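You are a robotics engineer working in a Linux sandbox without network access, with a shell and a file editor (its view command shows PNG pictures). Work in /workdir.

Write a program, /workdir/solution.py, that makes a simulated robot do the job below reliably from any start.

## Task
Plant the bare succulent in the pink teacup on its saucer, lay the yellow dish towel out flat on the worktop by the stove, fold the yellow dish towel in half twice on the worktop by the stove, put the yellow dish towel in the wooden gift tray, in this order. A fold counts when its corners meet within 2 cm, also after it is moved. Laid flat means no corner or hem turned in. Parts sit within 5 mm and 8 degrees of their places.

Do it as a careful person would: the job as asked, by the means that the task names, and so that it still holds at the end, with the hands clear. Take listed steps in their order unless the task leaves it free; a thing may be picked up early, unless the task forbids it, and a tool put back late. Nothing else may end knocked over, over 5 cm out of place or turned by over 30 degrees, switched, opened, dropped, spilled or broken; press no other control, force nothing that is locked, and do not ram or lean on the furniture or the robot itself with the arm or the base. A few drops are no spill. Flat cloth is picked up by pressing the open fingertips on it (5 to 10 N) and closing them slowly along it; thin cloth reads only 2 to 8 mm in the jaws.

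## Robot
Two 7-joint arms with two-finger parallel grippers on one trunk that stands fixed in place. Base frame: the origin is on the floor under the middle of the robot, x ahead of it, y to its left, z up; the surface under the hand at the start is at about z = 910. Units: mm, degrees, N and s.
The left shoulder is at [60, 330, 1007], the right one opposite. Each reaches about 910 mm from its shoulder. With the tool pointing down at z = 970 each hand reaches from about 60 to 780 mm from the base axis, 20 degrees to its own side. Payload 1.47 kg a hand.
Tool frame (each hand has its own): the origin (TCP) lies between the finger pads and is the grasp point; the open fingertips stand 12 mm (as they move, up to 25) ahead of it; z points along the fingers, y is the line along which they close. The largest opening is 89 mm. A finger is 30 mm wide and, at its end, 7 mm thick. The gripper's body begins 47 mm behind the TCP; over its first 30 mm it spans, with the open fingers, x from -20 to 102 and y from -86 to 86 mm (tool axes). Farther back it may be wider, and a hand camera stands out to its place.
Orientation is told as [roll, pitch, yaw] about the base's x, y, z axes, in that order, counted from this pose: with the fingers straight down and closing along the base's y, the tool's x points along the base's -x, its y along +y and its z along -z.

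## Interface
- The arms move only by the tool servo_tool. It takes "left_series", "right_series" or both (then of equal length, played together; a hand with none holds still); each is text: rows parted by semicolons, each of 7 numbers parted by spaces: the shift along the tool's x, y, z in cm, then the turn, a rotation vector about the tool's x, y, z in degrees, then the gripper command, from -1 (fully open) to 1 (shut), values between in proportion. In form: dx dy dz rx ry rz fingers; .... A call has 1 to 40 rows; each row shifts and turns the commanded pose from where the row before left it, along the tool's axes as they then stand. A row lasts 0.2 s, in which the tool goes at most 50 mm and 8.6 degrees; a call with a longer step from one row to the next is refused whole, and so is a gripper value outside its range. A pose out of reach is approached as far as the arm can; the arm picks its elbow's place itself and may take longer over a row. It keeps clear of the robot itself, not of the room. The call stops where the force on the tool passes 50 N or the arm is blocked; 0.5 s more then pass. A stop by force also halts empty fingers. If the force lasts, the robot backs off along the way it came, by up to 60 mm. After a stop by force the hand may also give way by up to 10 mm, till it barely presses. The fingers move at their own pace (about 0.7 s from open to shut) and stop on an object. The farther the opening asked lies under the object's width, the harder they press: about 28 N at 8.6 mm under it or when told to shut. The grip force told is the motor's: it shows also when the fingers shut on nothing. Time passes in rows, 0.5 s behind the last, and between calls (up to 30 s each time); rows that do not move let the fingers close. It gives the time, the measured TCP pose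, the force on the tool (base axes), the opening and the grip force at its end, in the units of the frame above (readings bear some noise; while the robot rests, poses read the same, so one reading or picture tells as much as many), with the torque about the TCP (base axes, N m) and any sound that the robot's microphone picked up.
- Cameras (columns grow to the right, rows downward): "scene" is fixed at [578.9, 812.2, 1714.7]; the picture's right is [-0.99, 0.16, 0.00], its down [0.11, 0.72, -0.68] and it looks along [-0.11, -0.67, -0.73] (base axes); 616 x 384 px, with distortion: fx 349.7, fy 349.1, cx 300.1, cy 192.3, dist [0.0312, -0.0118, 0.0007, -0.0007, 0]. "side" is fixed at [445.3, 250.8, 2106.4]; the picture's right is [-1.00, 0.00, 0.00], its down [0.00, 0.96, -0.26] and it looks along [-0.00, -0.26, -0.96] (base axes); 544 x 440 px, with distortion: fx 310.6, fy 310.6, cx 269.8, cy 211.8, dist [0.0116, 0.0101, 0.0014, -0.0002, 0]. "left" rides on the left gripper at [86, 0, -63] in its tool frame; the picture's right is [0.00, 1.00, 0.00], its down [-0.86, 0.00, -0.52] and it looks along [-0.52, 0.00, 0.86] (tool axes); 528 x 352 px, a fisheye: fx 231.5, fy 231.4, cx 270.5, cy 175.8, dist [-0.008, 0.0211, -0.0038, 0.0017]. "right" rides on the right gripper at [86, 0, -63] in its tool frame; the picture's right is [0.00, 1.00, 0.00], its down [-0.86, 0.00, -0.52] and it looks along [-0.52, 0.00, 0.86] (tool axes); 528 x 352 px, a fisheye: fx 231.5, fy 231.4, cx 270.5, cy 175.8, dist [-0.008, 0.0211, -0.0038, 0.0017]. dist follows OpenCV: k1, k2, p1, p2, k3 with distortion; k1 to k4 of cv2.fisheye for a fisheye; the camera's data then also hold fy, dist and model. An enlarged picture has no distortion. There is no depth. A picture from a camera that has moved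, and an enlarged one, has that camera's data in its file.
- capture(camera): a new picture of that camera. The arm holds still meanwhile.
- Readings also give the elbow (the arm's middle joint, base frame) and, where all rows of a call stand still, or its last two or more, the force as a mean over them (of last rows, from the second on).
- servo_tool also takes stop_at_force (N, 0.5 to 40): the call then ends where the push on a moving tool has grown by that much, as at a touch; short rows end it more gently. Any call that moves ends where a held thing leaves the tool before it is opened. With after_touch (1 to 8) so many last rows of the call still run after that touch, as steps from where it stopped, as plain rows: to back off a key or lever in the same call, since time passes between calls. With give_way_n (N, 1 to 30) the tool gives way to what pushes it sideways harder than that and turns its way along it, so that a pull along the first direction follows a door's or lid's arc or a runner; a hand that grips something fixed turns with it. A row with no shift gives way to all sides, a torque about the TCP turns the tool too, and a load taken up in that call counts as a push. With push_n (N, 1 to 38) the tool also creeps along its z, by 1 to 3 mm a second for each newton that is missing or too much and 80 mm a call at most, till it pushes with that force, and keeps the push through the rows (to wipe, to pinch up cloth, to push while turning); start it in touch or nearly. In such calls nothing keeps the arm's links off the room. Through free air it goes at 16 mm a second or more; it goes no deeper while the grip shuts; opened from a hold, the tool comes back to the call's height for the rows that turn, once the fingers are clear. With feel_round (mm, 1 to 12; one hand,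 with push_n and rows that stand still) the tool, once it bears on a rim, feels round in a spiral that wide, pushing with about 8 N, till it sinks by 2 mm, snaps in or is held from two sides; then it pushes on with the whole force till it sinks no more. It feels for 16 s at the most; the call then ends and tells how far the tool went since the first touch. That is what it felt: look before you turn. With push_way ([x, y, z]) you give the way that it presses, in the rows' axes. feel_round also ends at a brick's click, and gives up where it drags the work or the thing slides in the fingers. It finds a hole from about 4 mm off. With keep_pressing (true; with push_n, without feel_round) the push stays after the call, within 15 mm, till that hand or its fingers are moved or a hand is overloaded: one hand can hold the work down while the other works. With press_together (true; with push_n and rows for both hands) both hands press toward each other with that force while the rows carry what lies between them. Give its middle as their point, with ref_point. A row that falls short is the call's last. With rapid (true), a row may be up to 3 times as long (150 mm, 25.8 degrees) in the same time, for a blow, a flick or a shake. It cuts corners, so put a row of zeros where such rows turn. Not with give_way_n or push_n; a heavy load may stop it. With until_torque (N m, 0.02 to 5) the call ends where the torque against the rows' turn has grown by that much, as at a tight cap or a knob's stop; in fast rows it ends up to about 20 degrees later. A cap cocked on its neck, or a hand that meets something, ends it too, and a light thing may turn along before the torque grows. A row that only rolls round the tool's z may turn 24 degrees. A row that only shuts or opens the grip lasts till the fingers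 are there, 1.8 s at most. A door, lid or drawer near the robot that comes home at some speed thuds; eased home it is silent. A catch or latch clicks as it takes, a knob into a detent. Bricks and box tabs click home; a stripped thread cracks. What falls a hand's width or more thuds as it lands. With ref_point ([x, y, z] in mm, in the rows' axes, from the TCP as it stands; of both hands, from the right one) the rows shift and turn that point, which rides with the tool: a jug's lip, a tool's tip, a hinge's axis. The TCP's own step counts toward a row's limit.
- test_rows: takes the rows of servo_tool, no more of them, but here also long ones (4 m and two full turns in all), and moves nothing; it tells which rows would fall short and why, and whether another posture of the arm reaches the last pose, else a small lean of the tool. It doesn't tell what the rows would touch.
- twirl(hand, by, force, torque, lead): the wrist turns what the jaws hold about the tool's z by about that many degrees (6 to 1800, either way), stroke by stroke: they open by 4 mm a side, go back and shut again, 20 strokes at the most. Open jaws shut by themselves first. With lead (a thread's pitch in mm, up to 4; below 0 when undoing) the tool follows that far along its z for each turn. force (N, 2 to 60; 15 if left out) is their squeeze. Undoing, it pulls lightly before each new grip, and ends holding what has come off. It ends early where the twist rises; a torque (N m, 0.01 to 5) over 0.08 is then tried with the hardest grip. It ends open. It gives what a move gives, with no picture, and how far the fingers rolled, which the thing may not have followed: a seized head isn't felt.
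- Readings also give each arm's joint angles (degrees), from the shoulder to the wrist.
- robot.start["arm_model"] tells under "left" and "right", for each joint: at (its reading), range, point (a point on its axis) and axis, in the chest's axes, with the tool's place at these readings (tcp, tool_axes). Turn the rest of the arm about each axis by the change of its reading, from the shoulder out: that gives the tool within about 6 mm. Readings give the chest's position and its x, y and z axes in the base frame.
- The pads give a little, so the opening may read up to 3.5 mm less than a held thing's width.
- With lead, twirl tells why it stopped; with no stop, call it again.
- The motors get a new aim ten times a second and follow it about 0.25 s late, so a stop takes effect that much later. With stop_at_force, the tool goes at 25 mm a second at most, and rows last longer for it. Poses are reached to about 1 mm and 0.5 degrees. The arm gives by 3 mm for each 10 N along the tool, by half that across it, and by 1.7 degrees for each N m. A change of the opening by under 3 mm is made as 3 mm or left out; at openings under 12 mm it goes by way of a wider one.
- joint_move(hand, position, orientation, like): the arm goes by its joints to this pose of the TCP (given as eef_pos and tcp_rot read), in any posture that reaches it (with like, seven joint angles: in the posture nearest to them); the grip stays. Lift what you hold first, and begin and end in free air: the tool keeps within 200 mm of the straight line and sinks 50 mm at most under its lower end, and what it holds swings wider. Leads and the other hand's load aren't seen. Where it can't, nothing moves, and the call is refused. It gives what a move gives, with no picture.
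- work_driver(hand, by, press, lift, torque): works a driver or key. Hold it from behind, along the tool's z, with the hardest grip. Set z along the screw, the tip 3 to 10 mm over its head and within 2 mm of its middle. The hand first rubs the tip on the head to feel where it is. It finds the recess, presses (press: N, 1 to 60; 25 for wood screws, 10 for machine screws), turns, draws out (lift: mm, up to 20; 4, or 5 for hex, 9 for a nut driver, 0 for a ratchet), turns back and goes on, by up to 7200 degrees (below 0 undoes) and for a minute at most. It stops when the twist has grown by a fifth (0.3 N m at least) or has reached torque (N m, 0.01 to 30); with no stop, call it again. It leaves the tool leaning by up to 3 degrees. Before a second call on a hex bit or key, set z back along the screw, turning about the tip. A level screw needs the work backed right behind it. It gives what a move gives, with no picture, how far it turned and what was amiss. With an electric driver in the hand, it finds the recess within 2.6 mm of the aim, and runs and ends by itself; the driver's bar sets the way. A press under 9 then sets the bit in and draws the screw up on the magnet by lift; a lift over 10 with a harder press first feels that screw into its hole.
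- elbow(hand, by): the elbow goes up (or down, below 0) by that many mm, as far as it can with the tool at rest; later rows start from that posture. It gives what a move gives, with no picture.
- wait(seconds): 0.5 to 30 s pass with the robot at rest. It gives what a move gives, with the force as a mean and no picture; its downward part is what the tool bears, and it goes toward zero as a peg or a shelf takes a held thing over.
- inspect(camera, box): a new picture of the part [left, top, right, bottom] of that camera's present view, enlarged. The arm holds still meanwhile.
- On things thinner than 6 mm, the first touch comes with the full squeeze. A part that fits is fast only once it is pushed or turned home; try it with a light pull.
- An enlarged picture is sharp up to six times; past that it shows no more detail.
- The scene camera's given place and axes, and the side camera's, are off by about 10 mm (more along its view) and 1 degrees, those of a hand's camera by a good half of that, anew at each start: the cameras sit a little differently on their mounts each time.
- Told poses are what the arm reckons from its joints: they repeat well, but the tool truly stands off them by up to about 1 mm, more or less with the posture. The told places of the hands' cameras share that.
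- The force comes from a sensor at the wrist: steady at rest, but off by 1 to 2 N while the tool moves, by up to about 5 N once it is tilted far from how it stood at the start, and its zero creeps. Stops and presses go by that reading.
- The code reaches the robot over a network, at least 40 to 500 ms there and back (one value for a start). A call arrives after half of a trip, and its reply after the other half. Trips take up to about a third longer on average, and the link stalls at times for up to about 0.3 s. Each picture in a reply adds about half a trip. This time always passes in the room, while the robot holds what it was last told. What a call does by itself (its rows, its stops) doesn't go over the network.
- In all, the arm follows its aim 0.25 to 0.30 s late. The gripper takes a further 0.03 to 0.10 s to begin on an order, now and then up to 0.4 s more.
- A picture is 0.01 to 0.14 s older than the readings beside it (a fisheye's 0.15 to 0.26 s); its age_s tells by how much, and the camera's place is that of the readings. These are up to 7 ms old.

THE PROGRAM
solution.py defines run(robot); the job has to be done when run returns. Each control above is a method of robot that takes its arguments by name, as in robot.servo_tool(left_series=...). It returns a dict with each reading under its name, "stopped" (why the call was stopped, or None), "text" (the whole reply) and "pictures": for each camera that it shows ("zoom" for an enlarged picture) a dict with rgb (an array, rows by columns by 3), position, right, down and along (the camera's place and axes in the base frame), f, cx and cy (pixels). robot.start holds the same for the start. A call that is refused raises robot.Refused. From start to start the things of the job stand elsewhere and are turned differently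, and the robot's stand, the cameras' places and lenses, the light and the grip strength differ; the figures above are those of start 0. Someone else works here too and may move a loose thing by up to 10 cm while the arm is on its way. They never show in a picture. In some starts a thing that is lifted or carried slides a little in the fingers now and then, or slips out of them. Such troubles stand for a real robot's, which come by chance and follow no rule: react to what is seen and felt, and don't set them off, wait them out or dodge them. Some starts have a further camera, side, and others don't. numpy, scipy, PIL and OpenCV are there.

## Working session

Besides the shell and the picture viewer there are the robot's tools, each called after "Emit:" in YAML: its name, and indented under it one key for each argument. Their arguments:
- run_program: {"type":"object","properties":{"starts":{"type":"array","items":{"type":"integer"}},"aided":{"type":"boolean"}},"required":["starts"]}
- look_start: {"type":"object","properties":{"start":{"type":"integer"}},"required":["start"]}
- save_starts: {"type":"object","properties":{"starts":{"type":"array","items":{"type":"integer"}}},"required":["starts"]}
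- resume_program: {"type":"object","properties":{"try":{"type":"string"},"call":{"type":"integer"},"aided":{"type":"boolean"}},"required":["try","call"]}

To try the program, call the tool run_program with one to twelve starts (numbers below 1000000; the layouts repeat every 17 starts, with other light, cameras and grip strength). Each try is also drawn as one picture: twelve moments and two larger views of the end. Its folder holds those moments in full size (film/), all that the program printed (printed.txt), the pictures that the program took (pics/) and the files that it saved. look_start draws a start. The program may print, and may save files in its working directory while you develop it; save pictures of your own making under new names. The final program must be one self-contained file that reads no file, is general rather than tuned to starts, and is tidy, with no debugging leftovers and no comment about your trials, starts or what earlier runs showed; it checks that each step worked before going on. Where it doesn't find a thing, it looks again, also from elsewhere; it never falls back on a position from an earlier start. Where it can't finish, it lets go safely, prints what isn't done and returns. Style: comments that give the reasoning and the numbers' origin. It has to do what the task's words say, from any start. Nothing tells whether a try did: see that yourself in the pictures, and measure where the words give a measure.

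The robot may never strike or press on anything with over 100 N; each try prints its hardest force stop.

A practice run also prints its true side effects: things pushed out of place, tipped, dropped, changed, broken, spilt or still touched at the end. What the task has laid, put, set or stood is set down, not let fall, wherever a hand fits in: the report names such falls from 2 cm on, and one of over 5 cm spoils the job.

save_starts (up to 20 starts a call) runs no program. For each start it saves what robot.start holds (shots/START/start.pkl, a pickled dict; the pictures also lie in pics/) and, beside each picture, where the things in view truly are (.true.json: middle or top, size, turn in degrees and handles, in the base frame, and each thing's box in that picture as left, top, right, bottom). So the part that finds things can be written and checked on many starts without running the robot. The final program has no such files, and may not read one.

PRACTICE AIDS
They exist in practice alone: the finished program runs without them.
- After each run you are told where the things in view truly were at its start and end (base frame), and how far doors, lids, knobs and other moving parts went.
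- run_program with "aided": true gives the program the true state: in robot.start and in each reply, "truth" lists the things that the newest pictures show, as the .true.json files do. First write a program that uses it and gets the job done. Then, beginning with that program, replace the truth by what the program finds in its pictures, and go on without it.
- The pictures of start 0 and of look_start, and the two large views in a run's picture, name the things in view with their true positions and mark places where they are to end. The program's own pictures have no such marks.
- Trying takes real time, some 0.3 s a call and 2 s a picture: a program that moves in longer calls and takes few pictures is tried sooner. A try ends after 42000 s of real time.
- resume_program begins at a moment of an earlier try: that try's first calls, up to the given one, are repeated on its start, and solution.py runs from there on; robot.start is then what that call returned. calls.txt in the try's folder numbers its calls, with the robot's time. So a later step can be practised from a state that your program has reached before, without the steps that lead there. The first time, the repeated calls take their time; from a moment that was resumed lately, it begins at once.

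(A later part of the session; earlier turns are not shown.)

```bash
cd /workdir && cat src/i_tray.py src/j_main.py src/z_hooks.py mk.sh ed.py; ls runs | tail -15
```

```text
LOADING = np.array([470.0, 225.0]), 0.0  # the tray's place and heading at which both hands reach in
ASIDE = np.array([600.0, 330.0]), 0.0    # where it leaves the towel's strip free


class Tray(Thing):
    """The gift tray. The left hand slides it by the middle of its right wall."""

    def __init__(self, arms, eyes, views):
        super().__init__("gift tray", wood, 40, (160, 125))
        self.arms, self.eyes = arms, eyes
        find(eyes, self, views)
        self.look()
        self.home = self.xy, self.heading

    def look(self):
        for _ in range(3):
            guess = self.xy
            self.arms.travel({"left": vantage("left", at(guess, TABLE + 40), INWARD["left"], 430)})
            if not self.spot(self.eyes, [self.eyes.snap("left")], Sheet.around(guess, 330, 2.0)):
                find(self.eyes, self)
            if dist(self.xy, guess) < 40:
                break

    def on_rim(self, xy, degrees, height, width):
        """The fingertips at this height on both sides of the right wall, which is 7 mm thick."""
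        return Pose(at(xy + 121 * way(degrees - 90), TABLE + height + tips_ahead(width)), 180 + degrees, width=width)

    def slide_to(self, xy, degrees):
        arms = self.arms

        def there():
            self.look()
            return dist(self.xy, xy) < 12 and abs(self.heading - degrees) < 5

        def slide():
            here = lambda height, width: self.on_rim(self.xy, self.heading, height, width)
            if not (arms.travel({"left": here(52, 36)}) and arms.move({"left": here(22, 36)}, stop_at_force=4)):
                raise Again("the fingers did not get over the tray's wall")
            arms.move({"left": [here(22, width) for width in (18, 0, 0)]})
            if not 4 < arms.opening("left") < 14:
                raise Again("the tray's wall is not in the jaws")
            arms.move({"left": self.on_rim(xy, degrees, 22, 0)}, speed=100)
            self.xy = arms.place("left")[:2] + 121 * way(arms.aim["left"].yaw - 90)
            let_go()

        def let_go():
            pose = arms.aim["left"].but(width=26)
            arms.move({"left": [pose] * 3 + [pose.shifted(70 * UP)]}, speed=120)

        persist(slide, let_go, there, tries=4)

    def make_room(self):
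        """The towel needs the worktop up to y = 190, and the left hand, which lays down the end
        of its diagonal, up to y = 350 in front of x = 420."""
        self.look()
        needed = np.array([(x, y) for x in range(200, 801, 20) for y in range(190, 351 if x < 421 else 191, 20)])
        if self.outside(needed - self.xy, self.heading).min() < 0:
            self.slide_to(*ASIDE)


STEPS = ("plant the succulent in the teacup on its saucer", "lay the towel out flat",
         "fold the towel in half twice", "put the towel in the gift tray",
         "slide the gift tray back to its place")


class Job:
    """The steps in their order, with a note of those that have been seen to hold."""

    def __init__(self, robot):
        self.arms = Arms(robot)
        self.eyes = Eyes(self.arms)
        self.towel = Folder(self.arms, self.eyes)
        self.planter = self.tray = None
        self.done = dict.fromkeys(STEPS, False)

    def plant(self):
        views = self.eyes.survey()
        self.arms.travel({"left": parked("left")})
        self.planter = Planter(self.arms, self.eyes, views)
        self.planter.make_room()
        self.planter.run()
        self.done[STEPS[0]] = True
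        self.arms.travel({"right": parked("right")})
        self.tray = Tray(self.arms, self.eyes, views)
        self.towel.others = [self.planter.saucer, self.tray]

    def pack(self):
        """The towel's steps. After a mishap they go on from the folds that it still has."""
        towel = self.towel
        self.tray.make_room()
        if towel.folds:
            towel.measure()
        if not (towel.folds and towel.has_folds(towel.folds)):
            towel.folds, self.done[STEPS[2]] = 0, False
            towel.lay_flat()
            self.done[STEPS[1]] = True
        while towel.folds < 2:
            towel.fold()
        self.done[STEPS[2]] = True
        towel.put_in(self.tray)
        self.done[STEPS[3]] = True

    def tray_back(self):
        self.tray.slide_to(*self.tray.home)
        self.done[STEPS[4]] = True

    def check_plant(self):
        """Someone may have touched it meanwhile. Within the task's 5 mm and the view's error it
        is left alone."""
        self.arms.travel({"left": parked("left")})
        if not self.planter.planted(6.0):
            self.done[STEPS[0]] = False
            self.planter.run()
            self.done[STEPS[0]] = True


def run(robot):
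    job = Job(robot)

    def attempt(step):
        """Does a step, and lets go if it cannot be finished."""
        try:
            return step() or True
        except (Again, Failed, robot.Refused) as trouble:
            print("Stopped:", trouble)
            with suppress(robot.Refused):
                if job.planter and job.planter.holding():
                    job.planter.let_go()
                job.towel.put_down()
            return False

    if attempt(job.plant):
        attempt(lambda: persist(job.pack, job.towel.put_down, tries=6))
        attempt(job.tray_back)
        attempt(job.check_plant)
        attempt(job.towel.put_down)
    missing = [step for step in STEPS if not job.done[step]]
    print("Not done: " + "; ".join(missing) if missing else "The job is done.")

# ---- development hooks
import time, pickle, sys, traceback, os
from PIL import Image
np.set_printoptions(precision=1, suppress=True, linewidth=200)
class Cap(BaseException): pass
CAP=[860]; TRUTH={}; NCALL=[0]; G={}; KEEP=[]; LOGF=open('log.txt','w'); T0=time.time(); BRIEF=[]
def log(*a):
    print(f"#{NCALL[0]} t{G['a'].now['clock']:.0f}",*a,file=LOGF,flush=True)
def brief(s): BRIEF.append(s); log('>>',s)
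_call=Arms.call
def _dcall(self,name,**k):
    if self.now['clock']>CAP[0]: raise Cap()
    r=_call(self,name,**k); NCALL[0]+=1
    if name=='joint_move': log('JM',k['hand'],G.get('j',{}).get(k['hand']),'>',r[k['hand']+'_joint angles'],'off',np.array(r[k['hand']+'_eef_pos'])-k['position'])
    if 'left_joint angles' in r: G['j']={h:r[h+'_joint angles'] for h in HANDS}
    for th in r.get('truth',[]) or []: TRUTH[th['name']]=th
    st=r.get('stopped')
    if st and ('stop_at_force' not in k or 'left the tool' in st): log('STOP',sys._getframe(2).f_code.co_name,st[:150])
    snd=[l for l in r['text'].split('\n') if 'sound' in l.lower() or 'thud' in l.lower()]
    if snd: log('SOUND',snd[0][:100])
    return r
Arms.call=_dcall
_ainit=Arms.__init__
def _dinit(self,robot):
    _ainit(self,robot); G['a']=self
    for th in robot.start.get('truth',[]) or []: TRUTH[th['name']]=th
Arms.__init__=_dinit
_move=Arms.move
def _dmove(self,goals,*r,**k):
    ok=_move(self,goals,*r,**k)
    if not ok and not self.now['stopped']:
        g={h:(v[-1] if isinstance(v,list) else v) for h,v in goals.items()}
        log('SHORT',[f.name for f in traceback.extract_stack()[-6:-1]],{h:(v.p,round(v.yaw),v.lean,'at',self.place(h),round(self.aim[h].yaw),self.now[h+'_joint angles']) for h,v in g.items()}); BRIEF.append('short!')
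    return ok
Arms.move=_dmove
_einit=Eyes.__init__
def _deinit(self,arms): _einit(self,arms); G['e']=self
Eyes.__init__=_deinit
def corners():
    t=TRUTH.get('yellow dish towel'); return None if t is None else np.array(t['own_corners'])
def towel_truth():
    C=corners()
    if C is None: return ''
    t=TRUTH['yellow dish towel']
    return 'T '+' '.join(','.join(str(int(v)) for v in c-[0,0,910]) for c in C)+f" open {t['lies_open']} top {int(t['top_z']-910)} d "+' '.join(str(int(dist(C[i],C[j]))) for i,j in((0,1),(1,2),(2,3),(3,0),(0,2),(1,3)))
_cinit=Cloth.__init__
def _dcloth(self,eyes,view,sheet,level=TABLE+2):
    _cinit(self,eyes,view,sheet,level)
    f=sys._getframe(1)
    while f.f_code.co_name in('look','overview','measure','<genexpr>','<listcomp>','near_corners','w'): f=f.f_back
    tag=f.f_code.co_name.replace('take_','')+('U' if sheet.upright else '')
    rgb,_=view.lay_out(sheet,level); im=np.ascontiguousarray(rgb.copy()); im[~self.seen]//=3
    px=lambda p: tuple(int(round(v)) for v in ((np.array(p[:2])-sheet.low)/sheet.step)[::-1])
    for p in self.ring[::3]: cv2.circle(im,px(p),0,(255,0,0),-1)
    for t in self.tips():
        for h in t.hems: cv2.line(im,px(t.xy),px(t.xy+25*way(h)),(0,0,255),1)
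    if corners() is not None:
        for i,p in enumerate(corners()):
            if sheet.upright: p=[p[0],p[2]]
            cv2.circle(im,px(p),4,(0,255,255),1); cv2.putText(im,str(i),px(np.array(p[:2])+[0,8]),0,.5,(0,255,255))
    Image.fromarray(np.rot90(im) if sheet.upright else im).save(f'c{NCALL[0]:04d}_{tag}.jpg',quality=88)
    KEEP.append((f'{NCALL[0]}{tag}',view.hand,view.picture,sheet.low,sheet.shape,sheet.step,dict(TRUTH),sheet.upright,level))
Cloth.__init__=_dcloth
def hook(cls,name,after):
    f=getattr(cls,name)
    def w(self,*r,**k):
        v=f(self,*r,**k); s=after(self,v,*r)
        if s: log(name,s)
        return v
    setattr(cls,name,w)
NAMES={'saucer':'small pink saucer','teacup':'pink teacup','succulent':'bare succulent','gift tray':'tray'}
def true_xy(name):
    t=TRUTH.get(NAMES.get(name))
    if t is None: return None
    c=np.array((t.get('centre') or t.get('top'))[:2])
    return c-9*way(t['yaw']) if name=='teacup' else c
hook(Thing,'spot',lambda s,v,*r:f"{s.name} {s.score:.2f} {s.xy} "+(f"err {s.xy-true_xy(s.name)}" if v and true_xy(s.name) is not None else str(v)))
hook(Planter,'choose_grip',lambda s,v,th,goal,*r:f"{th.name} {v} to {goal}")
hook(Arms,'touch',lambda s,v,h,*r:f"{s.place(h)} {v} {s.force(h)}" if sys._getframe(2).f_code.co_name in('bring','let_go') else '')
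_bring=Planter.bring
def bring(self,th,*r):
    log('grip',self.arms.opening('right'),self.arms.now['right_grip_force'],self.arms.aim['right'].width); return _bring(self,th,*r)
Planter.bring=bring
hook(Planter,'cup_seated',lambda s,v:f"{v} {s.cup.xy-s.saucer.xy} {s.cup.foot}")
def _planted(s,v,*r):
    if v: brief('planted'+(' %.1f %.1f tilt %d %d'%(dist(true_xy('teacup'),true_xy('saucer')),dist(true_xy('teacup'),true_xy('succulent')),TRUTH['pink teacup']['tilt'],TRUTH['bare succulent']['tilt']) if TRUTH else ''))
    return f"{v} {s.plant.xy-s.saucer.xy}"
hook(Planter,'planted',_planted)
hook(Unfolder,'pinch',lambda s,v,h,p:f"{h} {p.xy} y{s.arms.aim[h].yaw:.0f} w{p.width:.0f}>{s.arms.opening(h)} {v}")
hook(Unfolder,'take_tip',lambda s,v,*r:f"angle {v.angle:.0f}" if v else 'none')
hook(Unfolder,'trail',lambda s,v,*r:f"{v[0]} length {v[1]:.0f} "+towel_truth())
hook(Unfolder,'tauten',lambda s,v,*r:brief(f"s{v:.0f}"))
hook(Cloth,'weave',lambda s,v,xy,r:f"{np.array(xy)} {v:.0f}")
hook(Folder,'measure',lambda s,v,*r:f"{v.sides} flaw {v.flaw:.1f} area {s.cloth.area/LONG/SHORT:.2f} "+towel_truth())
hook(Folder,'is_flat',lambda s,v:brief(f"{'FLAT' if v else 'no'}:{s.patch.flaw:.0f}"+(f"/{TRUTH['yellow dish towel']['lies_open']}" if TRUTH else '')) if s.cloth.area>.6*LONG*SHORT else '')
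hook(Folder,'near_corners',lambda s,v,*r:f"{v.ravel()} "+towel_truth())
def _hem(s,v):
    if TRUTH: s.arms.call('capture',camera='left')
    return f"depth {v} span {s.span:.0f} w {[s.arms.opening(h) for h in HANDS]} F {[s.arms.force(h) for h in HANDS]} "+towel_truth()
hook(Folder,'take_hem',_hem)
def gaps():
    C=corners()
    if C is None: return ''
    return '/'.join(str(int(dist(C[i],C[j]))) for i,j in((1,2),(3,0),(0,1),(2,3),(0,2),(1,3)) if dist(C[i],C[j])<120)
hook(Folder,'has_folds',lambda s,v,n:brief(f"f{n}{'ok' if v else 'BAD'}({np.sort(s.patch.sides)[1]:.0f},{s.patch.sides.max():.0f},{s.patch.flaw:.0f})[{gaps()}]"))
hook(Folder,'press_corners',lambda s,v:brief('PRESS') if v else '')
hook(Folder,'put_in',lambda s,v,*r:brief('in'))
hook(Folder,'turn',lambda s,v,L:gaps())
_ginit=Again.__init__
def _dagain(self,*r):
    _ginit(self,*r); brief('AGAIN('+sys._getframe(2).f_code.co_name+':'+str(r[0])[:45]+')')
Again.__init__=_dagain
def wrapped(main):
    def run(robot):
        try: main(robot)
        except Cap: BRIEF.append('CAP')
        except Exception: traceback.print_exc(file=sys.stdout)
        if 'e' in G: pickle.dump((KEEP,G['e'].mount,G['e'].cast),open('views.pkl','wb'))
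        print(' '.join(BRIEF),f"end[{gaps()}] t{G['a'].now['clock']:.0f} rt{time.time()-T0:.0f}")
    return run
run=wrapped(run)
def resumed(robot,cal):
    a=Arms(robot); e=Eyes(a); e.mount,e.cast=cal; return a,e,Folder(a,e)
cat src/[a-j]_*.py src/z_hooks.py "$@" > solution.py && python3 -c "import ast;ast.parse(open('solution.py').read())"
def sub(f,*pairs):
    s=open(f).read()
    for a,b in pairs:
        assert s.count(a)==1,(f,a,s.count(a))
        s=s.replace(a,b)
    open(f,'w').write(s)
048_start6
049_start6
050_start6
051_start0
051_start1
051_start10
051_start11
051_start12
051_start14
051_start16
051_start2
051_start3
051_start5
051_start7
051_start8
```

```bash
cd /workdir && for s in 0 1 2 3 5 7 8 10 11 12 14 16; do echo -n "$s: "; grep -h "spot saucer" runs/051_start$s/log.txt | tail -1 | cut -c1-70 | tr '\n' ' '; grep -h "spot gift tray" runs/051_start$s/log.txt | sed -n '2p;5p' | cut -d' ' -f6-9 | tr '\n' ' '; echo; done; ls runs/051_start0 | head -50; ls shots | head -30
```

```text
0: #77 t113 spot saucer 0.81 [ 558. -361.] err [-3.  0.] 0.70 [569. 392.] err 0.61 [600.8 328.8] err 
1: #57 t87 spot saucer 0.83 [ 521. -451.] err [-1. -1.] 0.67 [633. 194.] err 0.81 [602.3 328.6] err 
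2: #78 t145 spot saucer 0.78 [ 560. -290.] err [-2. -1.] 0.61 [491. 492.] err 
3: #368 t666 spot saucer 0.83 [ 609. -309.] err [ 0. -1.] 0.57 [495. 393.] err 0.52 [593.8 331.6] err 
5: #324 t603 spot saucer 0.89 [ 559. -288.] err [-2.  1.] 0.70 [525. 472.] err 0.60 [469.3 230.1] err 
7: #378 t702 spot saucer 0.84 [ 509. -314.] err [-1.  0.] 0.68 [516. 365.] err 0.66 [600.  331.1] 
8: #66 t104 spot saucer 0.85 [ 561. -288.] err [ 0. -2.] 0.73 [564. 311.] err 0.73 [595.7 329.3] err 
10: #296 t547 spot saucer 0.85 [ 557. -311.] err [-2. -1.] 0.52 [616. 328.] err 0.50 [604.3 334.6] err 
11: #313 t550 spot saucer 0.82 [ 543. -311.] err [ 1. -4.] 0.72 [568. 503.] err 0.64 [467.3 227.3] err 
12: #288 t522 spot saucer 0.86 [ 567. -317.] err [ 0. -1.] 0.65 [577. 432.] err 0.61 [599.7 329.3] err 
14: #368 t741 spot saucer 0.82 [ 528. -302.] err [-2. -2.] 0.57 [565. 411.] err 0.56 [600.3 331.9] err 
16: #68 t115 spot saucer 0.82 [ 540. -289.] err [0. 0.] 0.65 [541. 518.] err 
c0095_is_flat.jpg
c0098_is_flat.jpg
c0102_tip.jpg
c0105_tip.jpg
c0114_tip.jpg
c0120_trailU.jpg
c0124_trail.jpg
c0129_tip.jpg
c0139_trailU.jpg
c0143_trail.jpg
c0148_tip.jpg
c0158_trailU.jpg
c0162_trail.jpg
c0167_tip.jpg
c0177_trailU.jpg
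c0183_trail.jpg
c0186_tip.jpg
c0197_short_edge.jpg
c0200_tip.jpg
c0214_is_flat.jpg
c0218_press_corners.jpg
c0222_press_corners.jpg
c0232_near_corner.jpg
c0234_near_corner.jpg
c0247_is_flat.jpg
c0251_press_corners.jpg
c0255_press_corners.jpg
c0265_near_corner.jpg
c0267_near_corner.jpg
c0280_is_flat.jpg
c0284_press_corners.jpg
c0288_press_corners.jpg
c0298_near_corner.jpg
c0300_near_corner.jpg
c0313_is_flat.jpg
c0317_press_corners.jpg
c0321_press_corners.jpg
c0330_near_corner.jpg
c0332_near_corner.jpg
c0345_is_flat.jpg
c0349_press_corners.jpg
c0353_press_corners.jpg
c0359_tip.jpg
c0366_trailU.jpg
c0372_trail.jpg
c0375_tip.jpg
c0386_short_edge.jpg
c0391_short_edge.jpg
c0394_tip.jpg
c0401_tip.jpg
0
1
10
11
12
13
14
15
16
2
3
4
5
6
7
8
9
```

```bash
cd /workdir && cat mont.py lib.py t18.py; python3 mont.py v/m.png 4 400 $(for s in 0 1 2 3 5 7 8 10 11 12 14 16; do ls runs/051_start$s/film/* | sed -n 6p; done)
```

```text
import sys
from PIL import Image,ImageDraw
out=sys.argv[1]; cols=int(sys.argv[2]); w=int(sys.argv[3]); fs=sys.argv[4:]
ims=[Image.open(f).convert('RGB') for f in fs]
ims=[im.resize((w,int(im.height*w/im.width)),Image.LANCZOS) for im in ims]
h=max(i.height for i in ims); rows=(len(ims)+cols-1)//cols
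M=Image.new('RGB',(w*cols,h*rows))
for i,(im,f) in enumerate(zip(ims,fs)):
    ImageDraw.Draw(im).text((3,3),'/'.join(f.split('/')[-3:]).replace('pics/','').replace('.png',''),fill=(255,0,0))
    M.paste(im,((i%cols)*w,(i//cols)*h))
M.save(out)
import glob,pickle,time
import numpy as np
from PIL import Image
DEBUG=True
for _f in sorted(glob.glob('/workdir/src/[a-j]_*.py')): exec(compile(open(_f).read(),_f,'exec'))
np.set_printoptions(precision=2, suppress=True, linewidth=200)
def load_views(d):
    K,mount,cast=pickle.load(open(d+'/views.pkl','rb'))
    e=Eyes(None); e.mount,e.cast=mount,cast
    out=[]
    for tag,h,pic,low,shape,step,T,*r in K:
        out.append((tag,View(h,pic,mount[h]),Sheet(low,low+(np.array(shape)-1)*step,step,*r[:1]),T,*r[1:]))
    return e,out
def tile(ims,cols,w,name='v/m.png'):
    ims=[cv2.resize(np.ascontiguousarray(i),(w,w),interpolation=cv2.INTER_AREA if i.shape[0]>w else cv2.INTER_LINEAR) for i in ims]
    ims=[i if i.ndim==3 else np.dstack([i]*3) for i in ims]
    ims+= [ims[0]*0]*(-len(ims)%cols)
    Image.fromarray(np.vstack([np.hstack(ims[i:i+cols]) for i in range(0,len(ims),cols)])).save(name)
def draw(c,view,tag='',T=None,marks=()):
    rgb,_=view.lay_out(c.sheet, c.level); im=np.ascontiguousarray(rgb.copy()); im[~c.seen]//=3
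    f=lambda p: tuple(int(round(v)) for v in ((np.array(p[:2])-c.sheet.low)/c.sheet.step)[::-1])
    k=max(1,im.shape[0]//300)
    if len(c.ring): cv2.polylines(im,[np.array([f(p) for p in c.ring])],True,(255,0,0),k)
    for t in c.tips():
        for h in t.hems: cv2.line(im,f(t.xy),f(t.xy+25*way(h)),(0,0,255),k+1)
    if T and 'yellow dish towel' in T:
        for p in T['yellow dish towel']['own_corners']: cv2.circle(im,f(p),3*k,(0,255,255),k)
    for m in marks: cv2.circle(im,f(m),3*k,(255,0,255),-1)
    cv2.putText(im,tag,(3,14*k),0,.45*k,(0,255,0),k)
    return im
import json,os
def load_pic(f):
    p=json.load(open(f[:-3]+'json')); p['rgb']=np.array(Image.open(f).convert('RGB')); return p
class FakeArms:
    def __init__(s,pics): s.pics=pics
    def move(s,*a,**k): return True
    def call(s,name,**k):
        if name=='capture': return {'pictures':{k['camera']:s.pics[k['camera']].pop(0)}}
def load_survey(d):
    c=d+'/svy.pkl'
    pics={h:[load_pic(f) for f in sorted(glob.glob(f'{d}/pics/*_{h}.png'))[1:4]] for h in HANDS}
    if os.path.exists(c):
        e=Eyes(None); e.mount,e.cast=pickle.load(open(c,'rb'))
        V=[View(h,pics[h][i],e.mount[h]) for i in range(3) for h in HANDS]
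    else:
        e=Eyes(FakeArms(pics)); V=e.survey(); pickle.dump((e.mount,e.cast),open(c,'wb'))
    n=int(d.split('start')[1])%17
    T={}
    for f in glob.glob(f'shots/{n}/pics/*.true.json')+glob.glob(f'shots/{n}/*.true.json'):
        j=json.load(open(f))
        for t in (j if isinstance(j,list) else j['things']): T[t['name']]=t
    return e,V,T
from lib import *
import sys
ims=[]
for d in sorted(glob.glob(sys.argv[1])):
    e,V=load_views(d); last=None
    for tag,view,sheet,T,*r in V:
        if 'is_flat' not in tag: continue
        c=Cloth(e,view,sheet)
        if c.area<0.33*LONG*SHORT: continue
        p=Patch(c); key=tuple(np.round(p.sides/6))
        if key==last or p.flaw<10 and p.sides.min()>300: continue
        last=key
        print(d[-7:],tag,'area %.2f'%(c.area/LONG/SHORT),'cross',p.crosswise,'slant %.0f'%p.slant,'hems',[int(dist(*h)) for h in p.hems],'flaw %.0f'%p.flaw)
        im=draw(c,view,d[-2:]+' '+tag[:3],T)
        f=lambda q: tuple(int(round(v)) for v in ((np.array(q[:2])-c.sheet.low)/c.sheet.step)[::-1])
        for h in p.hems: cv2.line(im,f(h[0]),f(h[1]),(255,0,255),2)
        ims.append(im)
tile(ims,7,240)
```

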